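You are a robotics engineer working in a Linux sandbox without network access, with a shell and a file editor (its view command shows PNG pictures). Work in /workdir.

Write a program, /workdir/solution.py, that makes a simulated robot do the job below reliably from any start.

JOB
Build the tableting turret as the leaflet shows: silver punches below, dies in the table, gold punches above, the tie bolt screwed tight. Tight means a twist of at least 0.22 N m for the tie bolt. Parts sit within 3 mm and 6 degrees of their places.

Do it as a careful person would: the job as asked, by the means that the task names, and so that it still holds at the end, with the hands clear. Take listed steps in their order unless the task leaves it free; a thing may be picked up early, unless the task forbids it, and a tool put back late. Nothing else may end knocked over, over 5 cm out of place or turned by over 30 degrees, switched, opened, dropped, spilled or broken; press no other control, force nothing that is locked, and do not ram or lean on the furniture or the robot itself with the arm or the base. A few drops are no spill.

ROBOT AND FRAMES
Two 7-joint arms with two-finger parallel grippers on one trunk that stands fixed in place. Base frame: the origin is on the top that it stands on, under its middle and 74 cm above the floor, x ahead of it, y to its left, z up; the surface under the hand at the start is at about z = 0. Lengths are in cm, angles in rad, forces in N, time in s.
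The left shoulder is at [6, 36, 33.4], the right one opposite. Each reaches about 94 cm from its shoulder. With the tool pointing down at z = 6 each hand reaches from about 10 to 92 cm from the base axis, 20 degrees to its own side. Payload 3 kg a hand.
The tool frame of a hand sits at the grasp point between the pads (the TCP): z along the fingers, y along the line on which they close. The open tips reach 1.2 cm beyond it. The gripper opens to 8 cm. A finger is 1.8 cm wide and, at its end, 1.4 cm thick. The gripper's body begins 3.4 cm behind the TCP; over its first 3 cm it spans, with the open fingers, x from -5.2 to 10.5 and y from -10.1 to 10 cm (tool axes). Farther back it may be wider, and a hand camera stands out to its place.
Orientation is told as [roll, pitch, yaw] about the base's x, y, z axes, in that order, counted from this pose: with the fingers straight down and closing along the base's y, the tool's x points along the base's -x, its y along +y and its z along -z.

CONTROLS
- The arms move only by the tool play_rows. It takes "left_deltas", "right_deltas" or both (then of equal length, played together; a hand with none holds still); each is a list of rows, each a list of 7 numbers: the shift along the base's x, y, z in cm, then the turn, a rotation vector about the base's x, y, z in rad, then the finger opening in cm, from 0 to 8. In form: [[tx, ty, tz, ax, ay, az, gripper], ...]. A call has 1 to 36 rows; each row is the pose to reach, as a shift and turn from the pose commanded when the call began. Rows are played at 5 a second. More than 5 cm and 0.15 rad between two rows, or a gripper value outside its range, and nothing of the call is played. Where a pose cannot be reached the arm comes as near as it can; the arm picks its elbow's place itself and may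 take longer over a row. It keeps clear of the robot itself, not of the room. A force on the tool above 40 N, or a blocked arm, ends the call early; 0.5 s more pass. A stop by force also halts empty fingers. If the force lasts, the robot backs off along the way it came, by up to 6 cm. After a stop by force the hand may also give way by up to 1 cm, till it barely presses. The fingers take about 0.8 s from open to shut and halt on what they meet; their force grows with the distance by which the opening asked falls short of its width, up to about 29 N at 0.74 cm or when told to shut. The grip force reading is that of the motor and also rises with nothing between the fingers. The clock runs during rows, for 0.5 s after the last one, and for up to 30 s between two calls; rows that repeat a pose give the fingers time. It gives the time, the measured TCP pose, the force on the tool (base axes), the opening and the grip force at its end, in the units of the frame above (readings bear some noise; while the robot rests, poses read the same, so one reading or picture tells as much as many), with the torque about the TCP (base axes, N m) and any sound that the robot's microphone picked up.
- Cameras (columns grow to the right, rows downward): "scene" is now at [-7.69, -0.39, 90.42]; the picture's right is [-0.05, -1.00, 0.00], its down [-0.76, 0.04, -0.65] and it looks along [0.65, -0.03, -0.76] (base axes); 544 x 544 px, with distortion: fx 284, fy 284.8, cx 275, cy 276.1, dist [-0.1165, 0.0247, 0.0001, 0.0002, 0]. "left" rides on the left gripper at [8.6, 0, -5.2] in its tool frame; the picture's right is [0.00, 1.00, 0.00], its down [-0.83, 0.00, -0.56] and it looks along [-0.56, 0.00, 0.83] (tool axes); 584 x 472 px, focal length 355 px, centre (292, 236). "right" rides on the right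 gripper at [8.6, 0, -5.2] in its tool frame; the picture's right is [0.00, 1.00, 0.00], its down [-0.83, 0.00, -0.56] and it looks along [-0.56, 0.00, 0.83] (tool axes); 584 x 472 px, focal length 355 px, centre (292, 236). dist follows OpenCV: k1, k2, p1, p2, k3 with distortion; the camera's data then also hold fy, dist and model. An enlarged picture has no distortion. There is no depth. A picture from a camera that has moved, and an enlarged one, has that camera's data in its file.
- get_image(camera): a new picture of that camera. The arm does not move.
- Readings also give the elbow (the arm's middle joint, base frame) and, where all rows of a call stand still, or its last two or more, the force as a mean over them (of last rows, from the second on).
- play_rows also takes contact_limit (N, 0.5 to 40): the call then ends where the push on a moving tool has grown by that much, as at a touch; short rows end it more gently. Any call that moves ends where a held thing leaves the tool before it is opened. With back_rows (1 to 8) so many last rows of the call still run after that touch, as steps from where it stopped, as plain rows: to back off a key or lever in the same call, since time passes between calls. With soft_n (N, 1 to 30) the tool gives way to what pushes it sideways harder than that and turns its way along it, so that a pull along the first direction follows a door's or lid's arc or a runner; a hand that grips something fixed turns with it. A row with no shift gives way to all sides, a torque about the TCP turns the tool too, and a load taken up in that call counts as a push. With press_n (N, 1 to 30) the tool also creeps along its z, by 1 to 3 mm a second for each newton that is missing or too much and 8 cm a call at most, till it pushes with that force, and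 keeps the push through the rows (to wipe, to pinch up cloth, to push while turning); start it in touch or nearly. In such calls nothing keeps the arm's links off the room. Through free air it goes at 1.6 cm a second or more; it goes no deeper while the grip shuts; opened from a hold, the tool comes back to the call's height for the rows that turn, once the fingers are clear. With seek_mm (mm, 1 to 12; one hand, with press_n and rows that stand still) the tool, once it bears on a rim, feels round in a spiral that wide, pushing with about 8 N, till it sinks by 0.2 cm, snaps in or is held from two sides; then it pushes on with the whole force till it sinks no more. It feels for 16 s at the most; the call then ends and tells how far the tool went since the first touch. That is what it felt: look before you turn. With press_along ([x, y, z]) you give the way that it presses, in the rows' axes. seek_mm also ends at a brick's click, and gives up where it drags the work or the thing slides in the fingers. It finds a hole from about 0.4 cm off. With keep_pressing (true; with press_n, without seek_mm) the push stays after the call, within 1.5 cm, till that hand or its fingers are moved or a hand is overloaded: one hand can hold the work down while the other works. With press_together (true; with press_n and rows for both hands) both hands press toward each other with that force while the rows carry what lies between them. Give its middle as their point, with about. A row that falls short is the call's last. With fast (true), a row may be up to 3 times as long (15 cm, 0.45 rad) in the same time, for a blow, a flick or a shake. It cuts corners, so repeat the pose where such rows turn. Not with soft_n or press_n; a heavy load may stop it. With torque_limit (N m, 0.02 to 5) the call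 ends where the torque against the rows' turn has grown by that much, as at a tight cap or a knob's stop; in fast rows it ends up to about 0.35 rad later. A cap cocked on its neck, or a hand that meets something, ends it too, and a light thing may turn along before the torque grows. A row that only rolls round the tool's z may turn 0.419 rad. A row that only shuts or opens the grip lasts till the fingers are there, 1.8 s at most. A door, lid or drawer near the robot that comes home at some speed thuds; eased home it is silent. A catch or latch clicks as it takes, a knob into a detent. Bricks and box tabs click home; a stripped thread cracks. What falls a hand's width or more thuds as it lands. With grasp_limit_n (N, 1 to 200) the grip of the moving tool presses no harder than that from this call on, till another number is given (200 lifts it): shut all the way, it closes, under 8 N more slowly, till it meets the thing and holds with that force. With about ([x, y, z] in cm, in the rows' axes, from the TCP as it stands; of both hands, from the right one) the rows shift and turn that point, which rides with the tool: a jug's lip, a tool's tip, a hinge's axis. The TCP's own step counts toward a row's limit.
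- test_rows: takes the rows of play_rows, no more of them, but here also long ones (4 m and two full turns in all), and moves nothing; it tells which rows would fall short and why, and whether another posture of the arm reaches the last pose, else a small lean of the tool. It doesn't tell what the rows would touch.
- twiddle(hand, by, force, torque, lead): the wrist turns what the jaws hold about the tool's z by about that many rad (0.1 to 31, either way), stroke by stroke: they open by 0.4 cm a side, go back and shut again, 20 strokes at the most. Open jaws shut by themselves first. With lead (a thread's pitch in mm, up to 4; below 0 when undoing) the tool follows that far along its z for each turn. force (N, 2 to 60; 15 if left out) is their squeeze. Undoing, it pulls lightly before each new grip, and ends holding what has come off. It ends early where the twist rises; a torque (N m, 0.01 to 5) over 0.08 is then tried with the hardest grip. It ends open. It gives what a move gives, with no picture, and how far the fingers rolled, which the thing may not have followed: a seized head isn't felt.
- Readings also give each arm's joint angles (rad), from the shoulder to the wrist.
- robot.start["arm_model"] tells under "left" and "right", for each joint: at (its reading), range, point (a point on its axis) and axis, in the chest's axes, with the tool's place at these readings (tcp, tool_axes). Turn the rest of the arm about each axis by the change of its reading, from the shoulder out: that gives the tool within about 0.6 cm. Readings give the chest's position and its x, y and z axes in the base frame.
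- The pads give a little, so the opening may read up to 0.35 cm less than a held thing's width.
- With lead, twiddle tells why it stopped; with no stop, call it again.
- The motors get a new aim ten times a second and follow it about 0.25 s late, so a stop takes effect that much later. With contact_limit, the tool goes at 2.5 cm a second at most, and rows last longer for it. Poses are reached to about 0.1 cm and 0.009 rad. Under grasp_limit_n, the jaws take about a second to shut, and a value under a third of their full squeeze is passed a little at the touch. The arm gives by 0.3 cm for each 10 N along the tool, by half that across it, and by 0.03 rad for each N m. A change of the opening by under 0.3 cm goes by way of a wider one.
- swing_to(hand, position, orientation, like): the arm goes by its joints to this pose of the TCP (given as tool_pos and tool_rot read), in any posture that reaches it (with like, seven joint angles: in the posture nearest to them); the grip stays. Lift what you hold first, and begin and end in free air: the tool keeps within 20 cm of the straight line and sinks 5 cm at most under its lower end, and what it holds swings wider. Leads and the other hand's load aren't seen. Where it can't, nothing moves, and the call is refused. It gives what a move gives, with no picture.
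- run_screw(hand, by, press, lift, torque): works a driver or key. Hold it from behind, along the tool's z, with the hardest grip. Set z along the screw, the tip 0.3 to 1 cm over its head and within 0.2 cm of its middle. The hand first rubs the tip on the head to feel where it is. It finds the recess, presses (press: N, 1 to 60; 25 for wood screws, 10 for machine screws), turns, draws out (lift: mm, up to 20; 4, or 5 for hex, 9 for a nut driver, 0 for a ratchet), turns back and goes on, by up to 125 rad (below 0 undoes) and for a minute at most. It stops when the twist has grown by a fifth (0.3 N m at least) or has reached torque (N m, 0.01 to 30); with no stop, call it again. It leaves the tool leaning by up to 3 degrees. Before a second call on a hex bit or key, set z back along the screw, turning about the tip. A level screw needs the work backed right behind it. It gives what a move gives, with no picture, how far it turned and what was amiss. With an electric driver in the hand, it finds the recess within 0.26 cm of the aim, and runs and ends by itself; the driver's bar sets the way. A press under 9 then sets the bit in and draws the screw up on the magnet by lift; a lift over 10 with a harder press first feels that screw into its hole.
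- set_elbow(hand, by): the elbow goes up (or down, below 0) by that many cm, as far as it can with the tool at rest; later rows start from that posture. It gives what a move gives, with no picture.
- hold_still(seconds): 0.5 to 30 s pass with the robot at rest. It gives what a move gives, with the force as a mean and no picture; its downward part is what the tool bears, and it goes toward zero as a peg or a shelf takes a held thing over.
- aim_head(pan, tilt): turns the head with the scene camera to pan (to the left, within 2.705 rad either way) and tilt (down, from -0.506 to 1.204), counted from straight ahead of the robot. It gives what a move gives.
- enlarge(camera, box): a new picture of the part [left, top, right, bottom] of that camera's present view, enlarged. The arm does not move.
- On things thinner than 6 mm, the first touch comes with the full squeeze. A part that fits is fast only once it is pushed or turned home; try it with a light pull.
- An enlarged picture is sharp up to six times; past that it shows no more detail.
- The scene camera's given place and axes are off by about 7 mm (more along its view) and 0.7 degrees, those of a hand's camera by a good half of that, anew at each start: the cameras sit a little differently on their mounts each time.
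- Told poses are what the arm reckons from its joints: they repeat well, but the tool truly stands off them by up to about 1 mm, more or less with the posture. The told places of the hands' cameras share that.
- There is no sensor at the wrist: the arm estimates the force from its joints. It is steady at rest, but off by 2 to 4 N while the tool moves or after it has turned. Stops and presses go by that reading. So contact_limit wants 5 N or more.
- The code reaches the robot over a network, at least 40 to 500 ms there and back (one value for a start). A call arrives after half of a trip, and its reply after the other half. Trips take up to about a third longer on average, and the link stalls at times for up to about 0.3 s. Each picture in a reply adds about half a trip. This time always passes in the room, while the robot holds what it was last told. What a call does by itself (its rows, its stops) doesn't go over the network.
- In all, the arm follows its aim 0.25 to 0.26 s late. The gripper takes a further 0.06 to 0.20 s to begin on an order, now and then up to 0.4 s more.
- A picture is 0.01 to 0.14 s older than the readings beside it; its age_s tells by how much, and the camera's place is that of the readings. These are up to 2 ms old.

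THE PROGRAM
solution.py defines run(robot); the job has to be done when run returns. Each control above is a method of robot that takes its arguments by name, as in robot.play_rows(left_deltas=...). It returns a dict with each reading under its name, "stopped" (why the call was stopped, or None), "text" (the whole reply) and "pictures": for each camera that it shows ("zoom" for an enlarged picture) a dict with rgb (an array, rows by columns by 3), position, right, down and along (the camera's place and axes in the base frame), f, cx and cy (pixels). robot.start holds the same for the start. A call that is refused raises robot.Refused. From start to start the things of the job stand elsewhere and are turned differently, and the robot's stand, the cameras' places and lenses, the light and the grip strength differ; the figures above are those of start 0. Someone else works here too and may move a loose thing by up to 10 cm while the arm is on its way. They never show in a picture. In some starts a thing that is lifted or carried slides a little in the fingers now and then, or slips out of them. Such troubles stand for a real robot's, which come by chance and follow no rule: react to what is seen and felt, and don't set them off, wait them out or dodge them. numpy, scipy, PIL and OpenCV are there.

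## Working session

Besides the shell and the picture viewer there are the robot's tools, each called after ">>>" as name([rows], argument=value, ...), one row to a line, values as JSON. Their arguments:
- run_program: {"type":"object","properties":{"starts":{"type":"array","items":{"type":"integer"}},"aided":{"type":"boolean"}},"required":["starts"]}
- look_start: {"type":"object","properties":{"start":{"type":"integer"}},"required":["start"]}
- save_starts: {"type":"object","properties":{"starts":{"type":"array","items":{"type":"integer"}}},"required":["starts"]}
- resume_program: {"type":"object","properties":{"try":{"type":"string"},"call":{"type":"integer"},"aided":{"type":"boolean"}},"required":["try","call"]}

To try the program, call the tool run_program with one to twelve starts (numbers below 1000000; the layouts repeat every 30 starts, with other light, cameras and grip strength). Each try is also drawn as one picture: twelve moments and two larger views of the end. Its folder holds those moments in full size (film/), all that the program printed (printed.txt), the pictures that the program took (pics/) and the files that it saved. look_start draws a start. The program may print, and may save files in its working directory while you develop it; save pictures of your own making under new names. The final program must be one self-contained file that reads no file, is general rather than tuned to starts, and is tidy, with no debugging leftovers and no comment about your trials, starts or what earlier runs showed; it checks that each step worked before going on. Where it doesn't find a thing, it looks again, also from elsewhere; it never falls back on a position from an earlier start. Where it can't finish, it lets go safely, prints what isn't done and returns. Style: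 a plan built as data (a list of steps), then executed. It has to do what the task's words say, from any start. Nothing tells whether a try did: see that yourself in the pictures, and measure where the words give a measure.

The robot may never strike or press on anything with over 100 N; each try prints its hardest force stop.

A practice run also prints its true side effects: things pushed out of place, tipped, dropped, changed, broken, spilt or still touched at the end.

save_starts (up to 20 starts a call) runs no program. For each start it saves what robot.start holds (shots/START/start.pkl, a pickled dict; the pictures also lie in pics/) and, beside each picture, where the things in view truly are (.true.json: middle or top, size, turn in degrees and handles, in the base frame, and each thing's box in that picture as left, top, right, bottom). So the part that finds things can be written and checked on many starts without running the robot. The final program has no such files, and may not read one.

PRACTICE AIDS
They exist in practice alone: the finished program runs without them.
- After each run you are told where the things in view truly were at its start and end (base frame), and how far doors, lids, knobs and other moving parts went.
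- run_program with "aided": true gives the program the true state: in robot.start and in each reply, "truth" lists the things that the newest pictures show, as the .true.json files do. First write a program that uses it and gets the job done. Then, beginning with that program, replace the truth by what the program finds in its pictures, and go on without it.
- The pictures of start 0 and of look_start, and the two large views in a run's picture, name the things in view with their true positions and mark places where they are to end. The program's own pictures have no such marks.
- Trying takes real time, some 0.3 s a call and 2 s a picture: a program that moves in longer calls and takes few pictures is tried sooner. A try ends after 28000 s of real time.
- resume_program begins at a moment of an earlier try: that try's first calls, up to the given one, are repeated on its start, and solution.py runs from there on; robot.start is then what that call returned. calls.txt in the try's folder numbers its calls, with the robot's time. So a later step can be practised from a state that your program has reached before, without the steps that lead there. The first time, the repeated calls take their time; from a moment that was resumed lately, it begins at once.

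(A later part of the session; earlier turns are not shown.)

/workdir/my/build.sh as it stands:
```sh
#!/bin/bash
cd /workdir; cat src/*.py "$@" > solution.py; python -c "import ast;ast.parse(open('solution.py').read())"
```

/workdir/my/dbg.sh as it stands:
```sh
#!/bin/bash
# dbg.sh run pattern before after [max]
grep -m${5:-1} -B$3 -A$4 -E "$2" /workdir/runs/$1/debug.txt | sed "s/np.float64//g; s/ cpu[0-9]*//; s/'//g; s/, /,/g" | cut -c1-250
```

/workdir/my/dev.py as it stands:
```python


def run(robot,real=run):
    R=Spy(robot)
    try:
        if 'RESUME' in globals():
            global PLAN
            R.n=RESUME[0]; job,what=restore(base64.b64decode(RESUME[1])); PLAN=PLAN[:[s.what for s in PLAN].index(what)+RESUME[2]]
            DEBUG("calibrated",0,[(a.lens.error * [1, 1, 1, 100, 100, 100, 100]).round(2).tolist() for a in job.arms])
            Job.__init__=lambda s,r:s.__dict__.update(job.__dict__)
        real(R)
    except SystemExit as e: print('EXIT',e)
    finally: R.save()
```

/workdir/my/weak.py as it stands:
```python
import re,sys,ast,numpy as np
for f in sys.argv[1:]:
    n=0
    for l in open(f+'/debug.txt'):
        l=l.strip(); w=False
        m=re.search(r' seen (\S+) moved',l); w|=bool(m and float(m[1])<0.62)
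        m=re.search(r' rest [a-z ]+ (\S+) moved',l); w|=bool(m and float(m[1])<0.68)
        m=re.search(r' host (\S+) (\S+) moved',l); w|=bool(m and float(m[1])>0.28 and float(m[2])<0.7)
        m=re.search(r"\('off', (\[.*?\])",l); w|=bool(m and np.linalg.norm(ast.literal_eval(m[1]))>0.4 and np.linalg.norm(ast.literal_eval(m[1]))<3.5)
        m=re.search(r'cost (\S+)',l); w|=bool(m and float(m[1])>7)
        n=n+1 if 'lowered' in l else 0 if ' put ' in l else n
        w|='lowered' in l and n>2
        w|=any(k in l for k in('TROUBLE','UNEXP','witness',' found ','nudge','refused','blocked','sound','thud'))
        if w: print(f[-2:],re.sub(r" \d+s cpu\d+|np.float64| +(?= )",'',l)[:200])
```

```bash
cd /workdir; awk '/STEP fit upper punch 1/{f=1} f' runs/031_start50/debug.txt | cut -c1-200 | head -60; grep -h "held (" runs/03[01]*/debug.txt | wc -l
```

```text
[372 989s cpu342] STEP fit upper punch 1 of 4 
[372 989s cpu346] take upper punch [57.2, 5.6, 7.5] right cost 1.1 w 2.5 tilt 15
[375 996s cpu347]    seen 0.87 moved [0.08, 0.03, -0.0] ('off', [0.08, 0.14, -0.03], 'tilt', 0)
[378 1002s cpu347]    shut 2.45 err [0.04, -0.01, 0.02] F [1.0, 0.1, 0.0]
[379 1004s cpu347]    put [78.0, -6.9, 14.5] cost 0.29
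[382 1009s cpu348]    held ('off', [-0.15, 0.02, -0.04], 'tilt', 0) grip 0.15 0.84 -0.0 w 2.45
[382 1009s cpu348]    host 0.58 0.95 moved [0.06, 0.02, 0.0] ('off', [0.07, 0.05, 0.04], 'tilt', 0, 'yaw', np.float64(0.3))
[385 1019s cpu348]    lowered; left 0.66 err [-0.02, -0.02] F [-1.2, 1.4, -0.2]
[386 1021s cpu348]     # play_rows ['the right tool went since the first touch: [-0.05, 0.0, -0.7]', 'stopped in row 3 (right hand): it sank and bears again, or is held from two sides; the commanded p
[387 1022s cpu348]    lowered; left -0.04 err [0.0, 0.0] F [-1.7, -0.6, 4.2]
[390 1026s cpu348]    host 0.59 0.97 moved [0.0, -0.02, 0.0] ('off', [0.08, 0.03, 0.04], 'tilt', 0, 'yaw', np.float64(1.1))
[390 1026s cpu349]    rest upper punch 0.92 moved [-0.01, -0.02, 0.0] ('off', [0.03, 0.04, 0.01], 'tilt', 0)
[390 1026s cpu349] STEP fit upper punch 2 of 4 
[390 1026s cpu352] take upper punch [57.0, 11.2, 7.5] right cost 0.47 w 1.9 tilt 0
[392 1032s cpu353]    seen 0.9 moved [-0.04, -0.02, -0.0] ('off', [-0.11, 0.16, -0.03], 'tilt', 0)
[395 1038s cpu353]    shut 1.87 err [0.02, -0.0, 0.03] F [-1.1, 1.2, -3.1]
[396 1040s cpu353]    put [73.8, -9.9, 14.5] cost 0.29
[399 1043s cpu354]    held ('off', [0.04, 0.22, 0.73], 'tilt', 0) grip 0.66 0.9 0.14 w 1.84
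[399 1043s cpu354]    put [73.8, -9.9, 14.5] cost 0.17
[401 1045s cpu355]    held ('off', [-0.03, -0.03, 0.04], 'tilt', 1) grip 0.08 0.92 -0.0 w 1.84
[401 1045s cpu355]    host 0.52 1.0 moved [-0.07, -0.05, 0.0] ('off', [0.0, -0.02, 0.04], 'tilt', 0, 'yaw', np.float64(0.5))
[404 1055s cpu355]    lowered; left 0.03 err [0.03, -0.02] F [-1.7, 0.0, -2.8]
[407 1058s cpu355]    host 0.49 1.0 moved [0.02, 0.01, 0.0] ('off', [0.02, -0.02, 0.04], 'tilt', 0, 'yaw', np.float64(0.6))
[407 1058s cpu355]    rest upper punch 0.97 moved [-0.0, 0.0, 0.0] ('off', [0.0, 0.04, 0.01], 'tilt', 0)
[407 1058s cpu355] STEP fit upper punch 3 of 4 
[407 1058s cpu358] take upper punch [56.8, 16.7, 7.5] right cost 1.13 w 2.5 tilt 15
[409 1064s cpu359]    seen 0.94 moved [-0.11, 0.0, -0.0] ('off', [-0.16, 0.19, -0.03], 'tilt', 0)
[412 1070s cpu359]    shut 2.48 err [-0.04, -0.02, -0.0] F [-0.3, 1.8, -0.2]
[413 1071s cpu359]    put [74.9, -2.5, 14.5] cost 0.3
[416 1074s cpu360]    held ('off', [0.02, 0.21, 0.02], 'tilt', 0) grip 0.11 0.86 0.01 w 2.48
[416 1074s cpu360]    host 0.24 1.0 moved [0.03, 0.04, -0.0] ('off', [0.05, 0.03, 0.04], 'tilt', 0, 'yaw', np.float64(-0.5))
[419 1084s cpu360]    lowered; left -0.04 err [0.03, 0.05] F [-0.8, -0.7, 0.1]
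[422 1087s cpu360]    host 0.33 0.99 moved [-0.01, 0.01, 0.0] ('off', [0.01, -0.01, 0.04], 'tilt', 0, 'yaw', np.float64(0.1))
[422 1087s cpu360]    rest upper punch 0.93 moved [0.02, -0.0, 0.01] ('off', [-0.03, 0.03, 0.01], 'tilt', 1)
[422 1087s cpu360] STEP fit upper punch 4 of 4 
[422 1087s cpu362] take upper punch [57.4, 0.1, 7.5] right cost 0.48 w 1.9 tilt 0
[425 1093s cpu362]    seen 0.91 moved [-0.07, 0.06, -0.0] ('off', [-0.08, 0.15, -0.03], 'tilt', 0)
[428 1098s cpu362]    shut 1.87 err [0.02, 0.0, 0.03] F [-0.7, -0.9, -1.5]
[429 1100s cpu362]    put [70.6, -5.6, 14.5] cost 0.3
[432 1103s cpu363]    held ('off', [-0.15, 0.09, -0.07], 'tilt', 0) grip 1.1 0.84 0.08 w 1.87
[432 1103s cpu363]    put [70.6, -5.6, 14.5] cost 0.26
[435 1110s cpu364]    held ('off', [0.19, -0.09, -0.93], 'tilt', 5) grip 0.79 0.75 0.08 w 1.87
[435 1110s cpu364]    host 0.44 1.0 moved [-0.02, 0.01, 0.0] ('off', [-0.0, 0.0, 0.04], 'tilt', 0, 'yaw', np.float64(0.4))
[438 1119s cpu364]    lowered; left 2.41 err [0.03, 0.01] F [0.4, 0.0, -1.4]
[439 1122s cpu364]     # play_rows ['the right tool went since the first touch: [0.14, -0.06, -0.55]', 'stopped in row 3 (right hand): it sank and bears again, or is held from two sides; the commanded
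[440 1124s cpu364]    lowered; left 0.98 err [0.06, 0.0] F [1.9, -0.9, -3.4]
[443 1127s cpu364]    host 0.4 1.0 moved [0.0, -0.0, 0.0] ('off', [-0.0, 0.0, 0.04], 'tilt', 0, 'yaw', np.float64(0.4))
[443 1127s cpu364]    rest upper punch 0.98 moved [0.02, 0.01, 0.01] ('off', [-0.05, 0.03, 0.01], 'tilt', 1)
[443 1127s cpu364] STEP check the upper punches 
[447 1134s cpu365]    host 0.33 0.99 moved [0.02, 0.01, -0.0] ('off', [0.02, 0.01, 0.04], 'tilt', 0, 'yaw', np.float64(0.7))
[447 1134s cpu365]    rest punch guide 0.99 moved [0.0, 0.0, -0.02] ('off', [0.02, 0.01, 0.04], 'tilt', 0, 'yaw', np.float64(0.7))
[447 1134s cpu365]    rest upper punch 0.96 moved [0.02, 0.02, -0.0] ('off', [-0.03, 0.02, 0.01], 'tilt', 1)
[447 1134s cpu365]    rest upper punch 0.93 moved [0.03, 0.01, 0.01] ('off', [-0.03, -0.01, 0.01], 'tilt', 0)
[447 1134s cpu365]    rest upper punch 0.92 moved [0.03, 0.02, 0.01] ('off', [0.01, 0.06, 0.01], 'tilt', 0)
[447 1134s cpu366]    rest upper punch 0.95 moved [0.05, -0.01, 0.0] ('off', [-0.06, 0.06, 0.01], 'tilt', 1)
[447 1134s cpu366] STEP free the hands 
[447 1134s cpu366] STEP take the hands clear 
413
```

```bash
cd /workdir; my/build.sh my/spy.py my/dev.py
```

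```text
(no output)
```

>>> run_program(starts=[70,73,75,76,77,79,80,82,85,87,88,89], aided=true)

```text
start 70: the program ran to its end; ended at 984 s after 342 calls; force stops 0; side effects: none; picture: runs/035_start70/film.png
truly, at the start (base frame, cm): turret base middle [24.8, -7.4, 6.6], turned -92.0 degrees; die table middle [28.8, 9.6, 3.9], turned -74.0 degrees; punch guide middle [22.6, -29.0, 2.2], turned -164.0 degrees; lower punch middle [44.1, 22.7, 7.5], turned -90.0 degrees; ring die middle [8.4, 9.8, 1.1], turned -11.0 degrees; upper punch middle [38.5, -16.7, 7.5], turned -92.0 degrees; lower punch middle [44.2, 17.2, 7.5], turned -90.0 degrees; ring die middle [36.1, 32.0, 1.1], turned 115.0 degrees; upper punch middle [38.3, -22.2, 7.5], turned -92.0 degrees; lower punch middle [44.2, 11.7, 7.5], turned -90.0 degrees; ring die middle [15.2, 3.6, 1.1], turned -6.0 degrees; upper punch middle [38.1, -27.7, 7.5], turned -92.0 degrees; lower punch middle [44.2, 6.2, 7.5], turned -90.0 degrees; ring die middle [27.4, 28.2, 1.5], turned 146.0 degrees; upper punch middle [37.9, -33.2, 7.5], turned -92.0 degrees; tie bolt middle [45.9, -29.9, 1.2], turned 175.0 degrees
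truly, at the end (base frame, cm): turret base middle [24.8, -7.4, 6.6], turned -92.0 degrees; die table middle [24.8, -7.4, 16.2], turned -94.0 degrees; punch guide middle [24.8, -7.4, 21.6], turned 85.0 degrees; lower punch middle [21.0, -7.2, 7.9], turned 174.0 degrees; ring die middle [25.0, -3.7, 14.3], turned 42.0 degrees; upper punch middle [28.6, -7.8, 21.2], turned -17.0 degrees; lower punch middle [25.0, -3.6, 7.9], turned -126.0 degrees; upper punch middle [25.1, -3.6, 21.2], turned -108.0 degrees; upper punch middle [24.5, -11.2, 21.2], turned -90.0 degrees; ring die middle [21.0, -7.2, 14.3], turned 65.0 degrees; upper punch middle [21.0, -7.1, 21.2], turned -172.0 degrees; tie bolt middle [24.8, -7.4, 19.3], turned -141.0 degrees
The turret is built.

start 73: the program ran to its end; ended at 816 s after 327 calls; force stops 0; side effects: none; picture: runs/035_start73/film.png
truly, at the start (base frame, cm): turret base middle [26.0, -2.9, 6.6], turned -95.0 degrees; die table middle [25.0, 14.5, 3.9], turned -78.0 degrees; punch guide middle [19.3, -23.5, 2.2], turned 117.0 degrees; lower punch middle [43.6, 25.4, 7.5], turned -90.0 degrees; ring die middle [11.1, -3.0, 1.1], turned -158.0 degrees; upper punch middle [45.3, 1.1, 7.5], turned -94.0 degrees; lower punch middle [43.6, 19.9, 7.5], turned -90.0 degrees; ring die middle [12.2, 15.1, 1.1], turned 137.0 degrees; upper punch middle [44.9, -4.4, 7.5], turned -94.0 degrees; lower punch middle [43.6, 14.4, 7.5], turned -90.0 degrees; ring die middle [14.0, 23.0, 1.1], turned 12.0 degrees; upper punch middle [44.5, -9.8, 7.5], turned -94.0 degrees; lower punch middle [43.5, 8.9, 7.5], turned -90.0 degrees; ring die middle [39.9, 38.2, 1.1], turned 122.0 degrees; upper punch middle [44.1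, -15.3, 7.5], turned -94.0 degrees; tie bolt middle [40.0, -32.9, 1.2], turned -174.0 degrees
truly, at the end (base frame, cm): turret base middle [26.0, -2.9, 6.6], turned -95.0 degrees; die table middle [26.0, -2.9, 16.3], turned -95.0 degrees; punch guide middle [26.0, -3.0, 21.6], turned 85.0 degrees; lower punch middle [22.3, -2.7, 7.9], turned -173.0 degrees; upper punch middle [29.8, -3.3, 21.2], turned -171.0 degrees; lower punch middle [26.4, 0.9, 7.9], turned -127.0 degrees; ring die middle [26.3, 0.8, 14.3], turned -154.0 degrees; upper punch middle [22.2, -2.6, 21.2], turned -167.0 degrees; ring die middle [22.2, -2.6, 14.3], turned -167.0 degrees; upper punch middle [25.7, -6.8, 21.2], turned -107.0 degrees; upper punch middle [26.3, 0.8, 21.2], turned -79.0 degrees; tie bolt middle [26.0, -2.9, 19.3], turned 160.0 degrees
The turret is built.

start 75: the program ran to its end; ended at 749 s after 317 calls; force stops 0; side effects: none; picture: runs/035_start75/film.png
truly, at the start (base frame, cm): turret base middle [78.3, -3.2, 6.6], turned 93.0 degrees; die table middle [79.8, -19.2, 3.9], turned 83.0 degrees; punch guide middle [78.8, 15.8, 2.2], turned 167.0 degrees; lower punch middle [62.2, -33.3, 7.5], turned 98.0 degrees; ring die middle [51.5, -37.6, 1.1], turned 69.0 degrees; upper punch middle [54.6, 6.8, 7.5], turned 69.0 degrees; lower punch middle [61.4, -27.8, 7.5], turned 98.0 degrees; ring die middle [61.8, -50.1, 1.1], turned -151.0 degrees; upper punch middle [56.6, 12.0, 7.5], turned 69.0 degrees; lower punch middle [60.7, -22.4, 7.5], turned 98.0 degrees; ring die middle [78.0, -47.7, 1.1], turned -57.0 degrees; upper punch middle [58.5, 17.1, 7.5], turned 69.0 degrees; lower punch middle [59.9, -16.9, 7.5], turned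 98.0 degrees; ring die middle [52.1, -28.1, 1.1], turned 3.0 degrees; upper punch middle [60.5, 22.3, 7.5], turned 69.0 degrees; tie bolt middle [60.4, -5.2, 1.2], turned -49.0 degrees
truly, at the end (base frame, cm): turret base middle [73.7, -5.2, 6.6], turned 92.0 degrees; die table middle [73.7, -5.2, 16.2], turned 91.0 degrees; punch guide middle [73.7, -5.2, 21.6], turned 180.0 degrees; lower punch middle [73.8, -9.0, 7.9], turned 124.0 degrees; ring die middle [73.8, -9.0, 14.3], turned 85.0 degrees; upper punch middle [69.9, -5.2, 21.2], turned 29.0 degrees; lower punch middle [69.9, -5.3, 7.9], turned 78.0 degrees; ring die middle [73.7, -1.4, 14.3], turned -120.0 degrees; upper punch middle [73.7, -8.9, 21.2], turned 89.0 degrees; upper punch middle [73.7, -1.4, 21.2], turned 45.0 degrees; lower punch middle [73.6, -1.4, 7.9], turned 153.0 degrees; ring die middle [69.9, -5.2, 14.3], turned 168.0 degrees; upper punch middle [77.5, -5.1, 21.2], turned 29.0 degrees; tie bolt middle [73.7, -5.2, 19.3], turned 112.0 degrees
The turret is built.

start 76: the program ran to its end; ended at 875 s after 330 calls; force stops 0; side effects: none; picture: runs/035_start76/film.png
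truly, at the start (base frame, cm): turret base middle [75.8, 1.9, 6.6], turned -147.0 degrees; die table middle [88.3, -17.7, 3.9], turned 18.0 degrees; punch guide middle [73.8, 21.9, 2.2], turned -14.0 degrees; lower punch middle [58.0, -32.2, 7.5], turned 92.0 degrees; ring die middle [61.2, -42.4, 1.1], turned -11.0 degrees; upper punch middle [59.7, 4.8, 7.5], turned 89.0 degrees; lower punch middle [57.8, -26.7, 7.5], turned 92.0 degrees; ring die middle [57.4, -5.2, 1.1], turned 97.0 degrees; upper punch middle [59.8, 10.3, 7.5], turned 89.0 degrees; lower punch middle [57.6, -21.2, 7.5], turned 92.0 degrees; ring die middle [89.2, -43.0, 1.1], turned 48.0 degrees; upper punch middle [59.8, 15.8, 7.5], turned 89.0 degrees; lower punch middle [57.4, -15.7, 7.5], turned 92.0 degrees; ring die middle [92.9, -37.3, 1.1], turned -111.0 degrees; upper punch middle [59.9, 21.3, 7.5], turned 89.0 degrees; tie bolt middle [49.5, 25.5, 1.2], turned -177.0 degrees
truly, at the end (base frame, cm): turret base middle [72.3, 3.3, 6.6], turned -149.0 degrees; die table middle [72.3, 3.3, 16.3], turned 31.0 degrees; punch guide middle [72.3, 3.2, 21.6], turned -58.0 degrees; lower punch middle [69.1, 1.3, 7.9], turned 106.0 degrees; upper punch middle [75.5, 5.2, 21.2], turned 168.0 degrees; lower punch middle [70.4, 6.5, 7.9], turned 107.0 degrees; ring die middle [75.6, 5.2, 14.3], turned 113.0 degrees; upper punch middle [69.1, 1.2, 21.2], turned 157.0 degrees; ring die middle [70.4, 6.5, 14.3], turned 23.0 degrees; upper punch middle [74.3, 0.0, 21.2], turned 154.0 degrees; lower punch middle [75.5, 5.2, 7.9], turned 77.0 degrees; upper punch middle [70.4, 6.5, 21.2], turned 41.0 degrees; tie bolt middle [72.3, 3.3, 19.3], turned -38.0 degrees
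fit ring die 2 of 4: the ring die is not where it should be
The turret is built.

start 77: the program ran to its end; ended at 931 s after 359 calls; force stops 0; side effects: none; picture: runs/035_start77/film.png
truly, at the start (base frame, cm): turret base middle [16.2, -8.9, 6.6], turned 77.0 degrees; die table middle [19.0, 9.5, 3.9], turned 169.0 degrees; punch guide middle [26.6, -26.9, 2.2], turned -24.0 degrees; lower punch middle [38.2, 19.2, 7.5], turned -93.0 degrees; ring die middle [53.3, 28.3, 1.1], turned 109.0 degrees; upper punch middle [40.7, -12.5, 7.5], turned -93.0 degrees; lower punch middle [37.9, 13.7, 7.5], turned -93.0 degrees; ring die middle [45.1, 5.0, 1.1], turned 85.0 degrees; upper punch middle [40.4, -18.0, 7.5], turned -93.0 degrees; lower punch middle [37.7, 8.2, 7.5], turned -93.0 degrees; ring die middle [37.8, 34.1, 1.1], turned 161.0 degrees; upper punch middle [40.1, -23.5, 7.5], turned -93.0 degrees; lower punch middle [37.4, 2.7, 7.5], turned -93.0 degrees; ring die middle [31.3, 39.9, 1.1], turned -51.0 degrees; upper punch middle [39.7, -28.9, 7.5], turned -93.0 degrees; tie bolt middle [30.2, -8.2, 1.2], turned -70.0 degrees
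truly, at the end (base frame, cm): turret base middle [16.2, -8.9, 6.6], turned 77.0 degrees; die table middle [16.2, -8.8, 16.2], turned -103.0 degrees; punch guide middle [16.2, -8.8, 21.6], turned -12.0 degrees; lower punch middle [12.5, -8.0, 7.9], turned -59.0 degrees; ring die middle [15.4, -12.6, 14.3], turned 49.0 degrees; upper punch middle [19.9, -9.6, 21.2], turned -164.0 degrees; ring die middle [19.9, -9.7, 14.3], turned -44.0 degrees; upper punch middle [17.0, -5.1, 21.2], turned -90.0 degrees; lower punch middle [15.4, -12.5, 7.9], turned -13.0 degrees; upper punch middle [15.4, -12.6, 21.2], turned -104.0 degrees; lower punch middle [19.9, -9.7, 7.9], turned -166.0 degrees; ring die middle [12.5, -8.0, 14.3], turned 56.0 degrees; upper punch middle [12.5, -8.0, 21.2], turned 165.0 degrees; tie bolt middle [16.2, -8.9, 19.3], turned 102.0 degrees
fit the tie bolt: the tie bolt is not where it should be
The turret is built.

start 79: the program ran to its end; ended at 849 s after 328 calls; force stops 0; side effects: none; picture: runs/035_start79/film.png
truly, at the start (base frame, cm): turret base middle [25.9, 4.8, 6.6], turned -91.0 degrees; die table middle [18.6, 20.1, 3.9], turned 2.0 degrees; punch guide middle [17.6, -16.1, 2.2], turned 43.0 degrees; lower punch middle [42.9, 22.0, 7.5], turned -90.0 degrees; ring die middle [38.3, 36.7, 1.1], turned 8.0 degrees; upper punch middle [33.5, -9.3, 7.5], turned -79.0 degrees; lower punch middle [42.9, 16.5, 7.5], turned -90.0 degrees; ring die middle [26.4, 33.3, 1.5], turned 78.0 degrees; upper punch middle [34.5, -14.7, 7.5], turned -79.0 degrees; lower punch middle [42.9, 11.0, 7.5], turned -90.0 degrees; ring die middle [4.4, 19.9, 1.1], turned -13.0 degrees; upper punch middle [35.6,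 -20.1, 7.5], turned -79.0 degrees; lower punch middle [42.9, 5.5, 7.5], turned -90.0 degrees; ring die middle [46.6, 37.4, 1.1], turned 19.0 degrees; upper punch middle [36.6, -25.5, 7.5], turned -79.0 degrees; tie bolt middle [46.6, -25.4, 1.2], turned 12.0 degrees
truly, at the end (base frame, cm): turret base middle [25.9, 4.8, 6.6], turned -91.0 degrees; die table middle [25.9, 4.8, 16.3], turned 178.0 degrees; punch guide middle [25.9, 4.8, 21.6], turned 179.0 degrees; lower punch middle [22.1, 4.9, 7.9], turned -35.0 degrees; upper punch middle [29.6, 4.8, 21.2], turned -11.0 degrees; lower punch middle [26.0, 8.6, 7.9], turned -79.0 degrees; ring die middle [26.0, 8.6, 14.3], turned 167.0 degrees; upper punch middle [26.0, 8.6, 21.2], turned -103.0 degrees; ring die middle [22.1, 4.9, 14.3], turned -89.0 degrees; upper punch middle [25.8, 1.0, 21.2], turned -70.0 degrees; upper punch middle [22.1, 4.9, 21.2], turned -121.0 degrees; tie bolt middle [25.9, 4.8, 19.3], turned -122.0 degrees
The turret is built.

start 80: the program ran to its end; ended at 933 s after 357 calls; force stops 0; side effects: none; picture: runs/035_start80/film.png
truly, at the start (base frame, cm): turret base middle [86.5, -1.2, 6.6], turned 85.0 degrees; die table middle [73.9, -17.6, 3.9], turned 93.0 degrees; punch guide middle [75.2, 18.9, 2.2], turned 167.0 degrees; lower punch middle [59.0, -25.8, 7.5], turned 86.0 degrees; ring die middle [87.0, -21.3, 1.1], turned -95.0 degrees; upper punch middle [57.4, 0.0, 7.5], turned 92.0 degrees; lower punch middle [59.4, -20.3, 7.5], turned 86.0 degrees; ring die middle [74.8, 3.8, 1.1], turned -159.0 degrees; upper punch middle [57.2, 5.5, 7.5], turned 92.0 degrees; lower punch middle [59.8, -14.8, 7.5], turned 86.0 degrees; ring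 die middle [65.7, -50.4, 1.1], turned 119.0 degrees; upper punch middle [57.1, 11.0, 7.5], turned 92.0 degrees; lower punch middle [60.2, -9.4, 7.5], turned 86.0 degrees; ring die middle [71.2, -37.7, 1.5], turned 179.0 degrees; upper punch middle [56.9, 16.5, 7.5], turned 92.0 degrees; tie bolt middle [56.1, 33.7, 1.2], turned -60.0 degrees
truly, at the end (base frame, cm): turret base middle [74.2, -6.0, 6.6], turned 82.0 degrees; die table middle [74.2, -6.0, 16.2], turned 83.0 degrees; punch guide middle [74.2, -6.0, 21.6], turned 84.0 degrees; lower punch middle [73.7, -9.8, 7.9], turned 94.0 degrees; ring die middle [73.7, -9.8, 14.3], turned -24.0 degrees; upper punch middle [70.4, -5.6, 21.2], turned 50.0 degrees; lower punch middle [77.9, -6.5, 7.9], turned 114.0 degrees; upper punch middle [78.0, -6.4, 21.2], turned -155.0 degrees; lower punch middle [74.7, -2.3, 7.9], turned 68.0 degrees; ring die middle [74.7, -2.2, 14.3], turned 142.0 degrees; upper punch middle [73.8, -9.8, 21.2], turned 57.0 degrees; lower punch middle [70.4, -5.6, 7.9], turned 113.0 degrees; ring die middle [77.9, -6.5, 14.3], turned -160.0 degrees; upper punch middle [74.6, -2.2, 21.2], turned 68.0 degrees; tie bolt middle [74.2, -6.0, 19.3], turned -33.0 degrees
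fit ring die 4 of 4: the fingers did not close on the ring die
The turret is built.

start 82: the program ran to its end; ended at 748 s after 317 calls; force stops 0; side effects: none; picture: runs/035_start82/film.png
truly, at the start (base frame, cm): turret base middle [82.7, -2.8, 6.6], turned 86.0 degrees; die table middle [76.8, -19.6, 3.9], turned 102.0 degrees; punch guide middle [72.8, 13.4, 2.2], turned 17.0 degrees; lower punch middle [59.2, -32.1, 7.5], turned 106.0 degrees; ring die middle [76.2, -30.7, 1.5], turned -48.0 degrees; upper punch middle [57.3, -6.5, 7.5], turned 97.0 degrees; lower punch middle [57.8, -26.8, 7.5], turned 106.0 degrees; ring die middle [65.1, -48.2, 1.1], turned 11.0 degrees; upper punch middle [56.6, -1.0, 7.5], turned 97.0 degrees; lower punch middle [56.3, -21.5, 7.5], turned 106.0 degrees; ring die middle [94.5, -43.0, 1.1], turned 120.0 degrees; upper punch middle [55.9, 4.5, 7.5], turned 97.0 degrees; lower punch middle [54.8, -16.2, 7.5], turned 106.0 degrees; ring die middle [52.7, -40.1, 1.1], turned -7.0 degrees; upper punch middle [55.3, 9.9, 7.5], turned 97.0 degrees; tie bolt middle [77.1, 26.6, 1.2], turned -8.0 degrees
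truly, at the end (base frame, cm): turret base middle [73.5, -4.7, 6.6], turned 82.0 degrees; die table middle [73.5, -4.8, 16.2], turned 82.0 degrees; punch guide middle [73.5, -4.8, 21.6], turned 80.0 degrees; lower punch middle [69.7, -4.3, 7.9], turned 113.0 degrees; ring die middle [77.3, -5.3, 14.3], turned 2.0 degrees; upper punch middle [69.7, -4.1, 21.2], turned 126.0 degrees; lower punch middle [77.2, -5.3, 7.9], turned 142.0 degrees; upper punch middle [72.9, -8.5, 21.2], turned 70.0 degrees; lower punch middle [74.0, -0.9, 7.9], turned 126.0 degrees; ring die middle [69.7, -4.2, 14.3], turned 82.0 degrees; upper punch middle [74.1, -1.0, 21.2], turned 68.0 degrees; lower punch middle [73.0, -8.5, 7.9], turned -171.0 degrees; ring die middle [72.9, -8.5, 14.3], turned 11.0 degrees; upper punch middle [77.3, -5.3, 21.2], turned -159.0 degrees; tie bolt middle [73.5, -4.7, 19.3], turned 61.0 degrees
The turret is built.

start 85: the program ran to its end; ended at 726 s after 312 calls; force stops 0; side effects: none; picture: runs/035_start85/film.png
truly, at the start (base frame, cm): turret base middle [74.5, -3.0, 6.6], turned 90.0 degrees; die table middle [75.0, -19.5, 3.9], turned 102.0 degrees; punch guide middle [73.2, 12.5, 2.2], turned 101.0 degrees; lower punch middle [58.3, -32.5, 7.5], turned 76.0 degrees; ring die middle [87.8, -28.3, 1.1], turned 28.0 degrees; upper punch middle [59.0, -3.8, 7.5], turned 92.0 degrees; lower punch middle [59.7, -27.1, 7.5], turned 76.0 degrees; ring die middle [93.9, -32.7, 1.1], turned -155.0 degrees; upper punch middle [58.9, 1.7, 7.5], turned 92.0 degrees; lower punch middle [61.0, -21.8, 7.5], turned 76.0 degrees; ring die middle [46.8, -28.2, 1.1], turned -175.0 degrees; upper punch middle [58.7, 7.2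, 7.5], turned 92.0 degrees; lower punch middle [62.4, -16.5, 7.5], turned 76.0 degrees; ring die middle [65.5, -46.3, 1.1], turned 25.0 degrees; upper punch middle [58.5, 12.7, 7.5], turned 92.0 degrees; tie bolt middle [73.6, 27.0, 1.2], turned 88.0 degrees
truly, at the end (base frame, cm): turret base middle [74.5, -3.0, 6.6], turned 90.0 degrees; die table middle [74.5, -3.0, 16.2], turned 91.0 degrees; punch guide middle [74.4, -3.0, 21.6], turned 90.0 degrees; lower punch middle [70.7, -3.0, 7.9], turned 75.0 degrees; upper punch middle [70.7, -3.0, 21.2], turned 57.0 degrees; lower punch middle [74.4, -6.8, 7.9], turned 62.0 degrees; upper punch middle [74.4, 0.9, 21.2], turned 42.0 degrees; lower punch middle [74.4, 0.8, 7.9], turned 61.0 degrees; ring die middle [74.5, -6.8, 14.3], turned 112.0 degrees; upper punch middle [78.2, -2.9, 21.2], turned -154.0 degrees; upper punch middle [74.5, -6.7, 21.2], turned 41.0 degrees; tie bolt middle [74.5, -3.0, 19.3], turned -60.0 degrees
The turret is built.

start 87: the program ran to its end; ended at 805 s after 338 calls; force stops 0; side effects: none; picture: runs/035_start87/film.png
truly, at the start (base frame, cm): turret base middle [74.5, -3.0, 6.6], turned 90.0 degrees; die table middle [93.0, -12.5, 3.9], turned -99.0 degrees; punch guide middle [88.3, 14.4, 2.2], turned -65.0 degrees; lower punch middle [60.8, -31.5, 7.5], turned 95.0 degrees; ring die middle [53.6, -6.9, 1.1], turned 71.0 degrees; upper punch middle [64.1, 12.2, 7.5], turned 71.0 degrees; lower punch middle [60.4, -26.0, 7.5], turned 95.0 degrees; ring die middle [52.5, -14.6, 1.1], turned -172.0 degrees; upper punch middle [65.8, 17.4, 7.5], turned 71.0 degrees; lower punch middle [59.9, -20.5, 7.5], turned 95.0 degrees; ring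 die middle [50.5, -35.0, 1.1], turned 85.0 degrees; upper punch middle [67.6, 22.6, 7.5], turned 71.0 degrees; lower punch middle [59.4, -15.0, 7.5], turned 95.0 degrees; ring die middle [75.5, -38.6, 1.5], turned -63.0 degrees; upper punch middle [69.3, 27.8, 7.5], turned 71.0 degrees; tie bolt middle [55.7, 8.5, 1.2], turned -171.0 degrees
truly, at the end (base frame, cm): turret base middle [72.6, -3.5, 6.6], turned 92.0 degrees; die table middle [72.6, -3.5, 16.3], turned -178.0 degrees; punch guide middle [72.6, -3.5, 21.6], turned -86.0 degrees; lower punch middle [68.8, -3.6, 7.9], turned 99.0 degrees; upper punch middle [72.8, -7.3, 21.2], turned 93.0 degrees; lower punch middle [72.8, -7.2, 7.9], turned 78.0 degrees; ring die middle [72.8, -7.2, 14.3], turned 75.0 degrees; upper punch middle [76.4, -3.2, 21.2], turned 30.0 degrees; ring die middle [68.9, -3.7, 14.3], turned -106.0 degrees; upper punch middle [72.4, 0.3, 21.2], turned 93.0 degrees; lower punch middle [72.5, 0.4, 7.9], turned 79.0 degrees; upper punch middle [68.9, -3.7, 21.2], turned 7.0 degrees; tie bolt middle [72.6, -3.5, 19.3], turned -18.0 degrees
The turret is built.

start 88: the program ran to its end; ended at 750 s after 320 calls; force stops 0; side effects: none; picture: runs/035_start88/film.png
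truly, at the start (base frame, cm): turret base middle [78.6, 2.4, 6.6], turned -93.0 degrees; die table middle [82.7, -19.1, 3.9], turned -91.0 degrees; punch guide middle [80.0, 20.4, 2.2], turned -144.0 degrees; lower punch middle [61.5, -32.4, 7.5], turned 89.0 degrees; ring die middle [71.8, -10.0, 1.1], turned 62.0 degrees; upper punch middle [64.5, 0.1, 7.5], turned 110.0 degrees; lower punch middle [61.6, -26.9, 7.5], turned 89.0 degrees; ring die middle [51.6, -29.1, 1.1], turned 64.0 degrees; upper punch middle [62.7, 5.3, 7.5], turned 110.0 degrees; lower punch middle [61.7, -21.4, 7.5], turned 89.0 degrees; ring die middle [85.7, -34.2, 1.1], turned -164.0 degrees; upper punch middle [60.8, 10.5, 7.5], turned 110.0 degrees; lower punch middle [61.8, -15.9, 7.5], turned 89.0 degrees; ring die middle [56.4, -7.8, 1.1], turned -175.0 degrees; upper punch middle [58.9, 15.6, 7.5], turned 110.0 degrees; tie bolt middle [60.2, 22.0, 6.8], turned 79.0 degrees
truly, at the end (base frame, cm): turret base middle [74.0, 7.6, 6.6], turned -94.0 degrees; die table middle [74.0, 7.5, 16.3], turned -94.0 degrees; punch guide middle [74.0, 7.6, 21.6], turned 178.0 degrees; lower punch middle [70.2, 7.8, 7.9], turned 88.0 degrees; upper punch middle [70.2, 7.7, 21.2], turned 102.0 degrees; lower punch middle [73.8, 3.8, 7.9], turned 28.0 degrees; ring die middle [70.2, 7.8, 14.3], turned -119.0 degrees; upper punch middle [74.2, 11.3, 21.2], turned 42.0 degrees; lower punch middle [74.3, 11.3, 7.9], turned 54.0 degrees; ring die middle [73.8, 3.8, 14.3], turned -111.0 degrees; upper punch middle [73.8, 3.7, 21.2], turned 72.0 degrees; upper punch middle [77.8, 7.4, 21.2], turned -31.0 degrees; tie bolt middle [74.0, 7.6, 19.3], turned 80.0 degrees
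The turret is built.

start 89: the program ran to its end; ended at 209 s after 63 calls; force stops 0; side effects: none; picture: runs/035_start89/film.png
truly, at the start (base frame, cm): turret base middle [80.8, -1.4, 6.6], turned -103.0 degrees; die table middle [72.3, -18.7, 3.9], turned -173.0 degrees; punch guide middle [82.9, 18.1, 2.2], turned -142.0 degrees; lower punch middle [60.0, -33.1, 7.5], turned 109.0 degrees; ring die middle [87.7, -18.2, 1.1], turned 134.0 degrees; upper punch middle [65.2, -2.5, 7.5], turned 92.0 degrees; lower punch middle [58.2, -27.9, 7.5], turned 109.0 degrees; ring die middle [58.2, -43.0, 1.1], turned 17.0 degrees; upper punch middle [65.0, 3.0, 7.5], turned 92.0 degrees; lower punch middle [56.4, -22.7, 7.5], turned 109.0 degrees; ring die middle [76.6, -48.9, 1.1], turned 99.0 degrees; upper punch middle [64.9, 8.5, 7.5], turned 92.0 degrees; lower punch middle [54.6, -17.5, 7.5], turned 109.0 degrees; ring die middle [70.0, -48.7, 1.1], turned -55.0 degrees; upper punch middle [64.7, 14.0, 7.5], turned 92.0 degrees; tie bolt middle [58.6, -7.4, 1.2], turned -106.0 degrees
truly, at the end (base frame, cm): turret base middle [90.6, -3.1, 6.6], turned -100.0 degrees; die table middle [73.3, 38.0, 3.9], turned 118.0 degrees; punch guide middle [82.9, 18.1, 2.2], turned -142.0 degrees; lower punch middle [60.0, -33.1, 7.5], turned 109.0 degrees; ring die middle [87.7, -18.2, 1.1], turned 134.0 degrees; upper punch middle [65.2, -2.5, 7.5], turned 92.0 degrees; lower punch middle [58.2, -27.9, 7.5], turned 109.0 degrees; ring die middle [58.2, -43.0, 1.1], turned 17.0 degrees; upper punch middle [65.0, 3.0, 7.5], turned 92.0 degrees; lower punch middle [56.4, -22.7, 7.5], turned 109.0 degrees; ring die middle [76.6, -48.9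, 1.1], turned 99.0 degrees; upper punch middle [64.9, 8.5, 7.5], turned 92.0 degrees; lower punch middle [54.6, -17.5, 7.5], turned 109.0 degrees; ring die middle [70.0, -48.7, 1.1], turned -55.0 degrees; upper punch middle [64.7, 14.0, 7.5], turned 92.0 degrees; tie bolt middle [58.6, -7.4, 1.2], turned -106.0 degrees
bring the turret base within reach: the turret base is not where it should be
bring the turret base within reach: the turret base cannot be brought within reach
bring the turret base within reach: the turret base cannot be brought within reach
bring the turret base within reach: the turret base cannot be brought within reach
bring the turret base within reach: the turret base cannot be brought within reach
bring the turret base within reach: the turret base cannot be brought within reach
Not done: bring the turret base within reach; lay out the parts within reach; fit lower punch 1 of 4; fit lower punch 2 of 4; fit lower punch 3 of 4; fit lower punch 4 of 4; check the lower punches; fit the die table; check the die table over the punches; fit ring die 1 of 4; fit ring die 2 of 4; fit ring die 3 of 4; fit ring die 4 of 4; check the dies; fit the punch guide; fit the tie bolt; screw the tie bolt tight; fit upper punch 1 of 4; fit upper punch 2 of 4; fit upper punch 3 of 4; fit upper punch 4 of 4; check the upper punches
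```

```bash
cd /workdir; python my/weak.py $(ls -d runs/035_* | grep -v 89) | sed 's/across/a/;s/witness/W/'; awk '/STEP bring/{f=1} f' runs/035_start89/debug.txt | cut -c1-150 | head -50
```

```text
70 [217] drag nudge [43.42, -34.02, 0.0] [0.87, -0.5, 0.0] 6.5 0.17
70 [228] found tie bolt [47.28, -29.79, 1.21] lean 83.69 False ('off', [0.08, 0.11, 0.01], 'tilt', 83)
70 [255] W 0.91 [0.01, -0.35, -0.0] a -0.96 sup 0.79 [0.74, 1.0] foot [-0.1, -0.02, 0.17] lean 0.3 ('off', [-0.04, -0.11, 0.12], 'tilt', 1)
73 [237] W 0.95 [0.15, 0.07, 0.0] a -0.91 sup 0.66 [0.73, 1.0] foot [0.14, -0.17, 0.16] lean 1.1 ('off', [0.15, -0.13, 0.04], 'tilt', 0)
75 [234] W 0.97 [-0.07, 0.01, -0.0] a 0.95 sup 0.83 [0.81, 1.0] foot [0.01, 0.02, 0.07] lean 0.3 ('off', [0.02, 0.05, 0.1], 'tilt', 0)
76 [158] seen 0.02 moved [-0.48, 0.2, -0.0] ('off', [-2.08, 5.79, 0.01], 'tilt', 0)
76 [158] TROUBLE the ring die is not where it should be
76 [163] found ring die [63.12, -49.38, 1.09] lean 1.07 False ('off', [-0.08, -0.08, -0.01], 'tilt', 0)
76 [245] W 0.95 [0.26, 0.19, 0.0] a -0.94 sup 0.77 [0.67, 1.0] foot [0.06, -0.21, -0.09] lean 0.4 ('off', [-0.25, 0.1, 0.02], 'tilt', 1)
77 [219] take tie bolt [30.1, -8.1, 1.2] right cost 8.33 w 0.8 tilt 120
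77 [239] seen 0.54 moved [0.01, 0.42, -0.0] ('off', [-0.09, 0.02, -0.0], 'tilt', 83)
77 [241] seen 0.46 moved [0.03, 0.17, -0.0] ('off', [-0.06, 0.2, -0.0], 'tilt', 83)
77 [241] TROUBLE the tie bolt is not where it should be
77 [259] found tie bolt [51.01, -45.51, 1.2] lean 83.3 False ('off', [-0.09, 0.09, -0.0], 'tilt', 83)
77 [272] W 0.85 [0.1, -0.15, -0.0] a -0.82 sup 0.64 [0.57, 1.0] foot [-0.04, -0.02, -0.05] lean 0.6 ('off', [0.01, 0.06, -0.04], 'tilt', 0)
79 [238] W 0.93 [-0.0, -0.11, -0.0] a -0.98 sup 0.79 [0.7, 1.0] foot [-0.03, 0.0, 0.08] lean 0.6 ('off', [-0.11, 0.17, 0.06], 'tilt', 1)
80 [154] host 0.36 0.69 moved [-0.15, 0.11, -0.0] ('off', [-0.15, -0.09, -0.03], 'tilt', 0, 'yaw', (-0.4))
80 [217] TROUBLE the fingers did not close on the ring die
80 [223] found ring die [66.83, 36.08, 1.11] lean 0.0 False ('off', [0.03, -0.12, 0.01], 'tilt', 0)
80 [273] W 0.89 [0.53, 0.1, 0.0] a 0.91 sup 0.79 [0.7, 1.0] foot [0.01, -0.03, 0.02] lean 0.3 ('off', [0.14, -0.19, 0.02], 'tilt', 1)
82 [231] W 0.93 [0.18, -0.15, 0.0] a -0.97 sup 0.75 [0.69, 1.0] foot [-0.01, -0.1, -0.03] lean 0.5 ('off', [0.07, -0.05, 0.03], 'tilt', 0)
85 [116] host 0.35 0.68 moved [0.01, -0.01, -0.0] ('off', [-0.06, 0.04, -0.03], 'tilt', 0, 'yaw', (-0.1))
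85 [224] W 0.94 [0.17, 0.11, 0.0] a -0.95 sup 0.75 [0.74, 1.0] foot [0.01, 0.03, 0.19] lean 0.6 ('off', [0.2, 0.09, -0.02], 'tilt', 2)
87 [221] take tie bolt [55.7, 8.7, 1.2] left cost 7.71 w 0.8 tilt 105
87 [251] W 0.93 [0.07, 0.2, 0.0] a -0.98 sup 0.75 [0.7, 1.0] foot [-0.01, 0.15, -0.01] lean 0.5 ('off', [0.08, 0.17, 0.08], 'tilt', 0)
87 [325] W 0.85 [-0.17, 0.11, -0.0] a 0.97 sup 0.77 [0.72, 1.0] foot [0.07, 0.0, 0.05] lean 0.1 ('off', [0.07, -0.03, 0.07], 'tilt', 0)
88 [233] W 0.96 [0.18, 0.06, 0.0] a -0.97 sup 0.8 [0.76, 1.0] foot [0.01, 0.1, -0.06] lean 0.6 ('off', [-0.03, -0.03, -0.09], 'tilt', 0)
[40 99s cpu148] STEP bring the turret base within reach 
[40 99s cpu155] site [-5.5, -9.0, 0.0] 20.53 [] 0
[40 99s cpu156] take die table [72.3, -18.8, 3.9] left cost 1.71 w 3.0 tilt 30
[43 134s cpu156]    seen 0.96 moved [-0.07, -0.04, 0.0] ('off', [-0.03, -0.12, -0.05], 'tilt', 0, 'yaw', np.float64(2.1))
[46 140s cpu156]    shut 2.94 err [0.0, 0.03, 0.0] F [1.1, 0.9, 0.1]
[47 142s cpu156]    put [73.3, 38.0, 0.0] cost 0.47
[50 148s cpu158]    held ('off', [-0.03, -0.03, 0.03], 'tilt', 0, 'yaw', np.float64(2.1)) grip 0.15 0.96 0.1 w 2.94
[52 155s cpu158]    lowered; left 0.01 err [0.04, -0.03] F [0.3, 0.9, -5.6]
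[55 158s cpu158]    seen 0.98 moved [0.05, -0.12, 0.0] ('off', [0.03, -0.12, -0.05], 'tilt', 0, 'yaw', np.float64(-0.4))
[55 158s cpu160] take turret base [80.9, -1.4, 6.6] left cost 0.69 w 3.0 tilt 15
[57 163s cpu161]    seen 0.05 moved [0.46, -0.04, 0.0] ('off', [-9.24, 1.62, -0.03], 'tilt', 0, 'yaw', np.float64(-3.8))
[57 163s cpu161]  
[57 163s cpu161] TROUBLE the turret base is not where it should be 
[62 176s cpu163]    examined [80.9, -1.4, 6.6] [([90.7, -3.2, 6.6], 0, 0.92), ([87.2, -4.4, 6.6], 0, 0.27), ([80.5, -1.4, 6.6], 0, 0.14)]
[62 176s cpu163]    found turret base [90.7, -3.18, 6.57] lean 0.0 False ('off', [0.1, -0.08, -0.03], 'tilt', 0, 'yaw', np.float64(0.3))
[62 176s cpu163] STEP bring the turret base within reach 
[62 176s cpu170] site [-15.0, -6.5, 0.0] 21.13 [] 0
[62 176s cpu172]  
[62 176s cpu172] TROUBLE the turret base cannot be brought within reach 
[62 176s cpu172] STEP bring the turret base within reach 
[62 176s cpu179] site [-15.0, -6.5, 0.0] 21.13 [] 0
[62 176s cpu181]  
[62 176s cpu181] TROUBLE the turret base cannot be brought within reach 
[62 176s cpu181] STEP bring the turret base within reach 
[62 176s cpu189] site [-15.0, -6.5, 0.0] 21.13 [] 0
[62 176s cpu191]  
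[62 176s cpu191] TROUBLE the turret base cannot be brought within reach 
[62 176s cpu191] STEP bring the turret base within reach 
[62 176s cpu198] site [-15.0, -6.5, 0.0] 21.13 [] 0
[62 176s cpu200]  
[62 176s cpu200] TROUBLE the turret base cannot be brought within reach 
[62 176s cpu200] STEP bring the turret base within reach 
[62 176s cpu208] site [-15.0, -6.5, 0.0] 21.13 [] 0
[62 176s cpu209]  
[62 176s cpu209] TROUBLE the turret base cannot be brought within reach 
[62 176s cpu209] STEP free the hands 
[62 176s cpu209] STEP take the hands clear 
```

```bash
cd /workdir; for f in runs/0[123]*/debug.txt; do grep -B3 -m1 "TROUBLE the .* is not where\|TROUBLE the fingers did not" $f | grep "seen\|host\|TROUBLE" | tr '\n' ' ' | sed -E "s/ [0-9]+s cpu[0-9]+//g; s/moved \[[^]]*\]//g; s/np.float64//g; s/ +/ /g; s/is not where it should be//; s/, 'tilt'.*TROUBLE//" | awk -v f=${f:5:12} 'NF{print f,$0}'; done | cut -c1-150; my/dbg.sh 035_start80 "fingers did not" 8 8 | cut -c1-170
```

```text
023_start0/d [57] seen 0.1 ('off', [-0.24, -7.37, -0.03] the turret base is not where it was 
023_start10/ [139] seen 0.04 ('off', [7.19, -0.41, 0.01] the ring die is not where it was 
025_start38/ [178] seen 0.99 ('off', [-0.04, 0.06, -0.05] the lower punch  
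026_start68/ [263] host 0.64 0.48 ('off', [0.0, 0.18, 0.04] the punch guide  
026_start86/ [334] host 0.65 0.5 ('off', [-0.03, 0.05, 0.04] the punch guide  
027_start35/ [69] seen 0.18 ('off', [13.57, 5.29, 2.41] the lower punch  
028_start37/ [312] seen 0.4 ('off', [-23.96, -20.29, -11.49] the ring die  
029_start41/ [60] host 0.81 0.16 ('off', [-5.04, -1.41, -0.03] the turret base  
029_start44/ [150] seen 0.97 ('off', [-0.06, 0.07, 0.01] the fingers did not close on the ring die 
029_start48/ [245] seen 0.15 ('off', [-9.56, -8.14, -9.32] the ring die  
030_start64/ [60] host 0.59 0.19 ('off', [-1.35, 4.84, -0.03] the turret base  
030_start65/ [42] seen 0.07 ('off', [-6.87, 3.08, -0.03] the turret base  
030_start69/ [184] seen 1.0 ('off', [-0.13, 0.04, 0.01] the fingers did not close on the ring die 
031_start43/ [169] seen 0.01 ('off', [3.92, -5.88, 0.01] the ring die  
031_start52/ [147] seen 0.15 ('off', [6.61, 1.86, -0.05] the die table  
031_start53/ [117] seen 0.13 ('off', [-5.9, 1.07, -0.05] the die table  
031_start62/ [42] seen 0.15 ('off', [3.0, -5.84, -0.03] the turret base  
035_start76/ [158] seen 0.02 ('off', [-2.08, 5.79, 0.01] the ring die  
035_start77/ [241] seen 0.46 ('off', [-0.06, 0.2, -0.0] the tie bolt  
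035_start80/ [214] seen 1.0 ('off', [-0.01, -0.17, 0.01] the fingers did not close on the ring die 
035_start89/ [57] seen 0.05 ('off', [-9.24, 1.62, -0.03] the turret base  
[208 479s]    lowered; left -0.56 err [0.0,0.0] F [-0.8,0.0,1.9]
[211 483s]    host 0.97 0.96 moved [-0.04,-0.02,-0.0] (off,[-0.08,-0.2,-0.01],tilt,0,yaw,(0.1))
[211 483s]    rest ring die 0.99 moved [0.01,0.01,0.01] (off,[-0.04,-0.28,0.03],tilt,0)
[211 483s] STEP fit ring die 4 of 4 
[211 483s] take ring die [74.0,35.9,1.1] left cost 1.57 w 3.0 tilt 0
[214 491s]    seen 1.0 moved [0.01,0.01,-0.0] (off,[-0.01,-0.17,0.01],tilt,0)
[217 498s]    shut 0.0 err [0.03,0.04,0.01] F [-0.2,1.6,0.1]
[217 498s]  
[217 498s] TROUBLE the fingers did not close on the ring die 
[223 509s]    examined [74.0,35.9,1.1] [([66.8,36.1,1.1],0,1.01),([66.8,36.1,1.1],1,0.96),([66.8,36.1,1.1],1,0.96)]
[223 509s]    found ring die [66.83,36.08,1.11] lean 0.0 False (off,[0.03,-0.12,0.01],tilt,0)
[223 509s] STEP fit ring die 4 of 4 
[223 509s] take ring die [66.8,36.1,1.1] left cost 1.03 w 3.0 tilt 0
[225 520s]    seen 1.0 moved [-0.03,-0.03,-0.0] (off,[0.01,-0.15,0.01],tilt,0)
[228 526s]    shut 2.95 err [-0.03,0.02,0.06] F [-0.6,0.4,0.2]
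[229 528s]    put [70.3,-5.7,13.2] cost 0.85
[232 532s]    host 0.55 0.99 moved [0.03,-0.02,0.0] (off,[-0.05,-0.22,-0.01],tilt,0,yaw,(-0.1))
```

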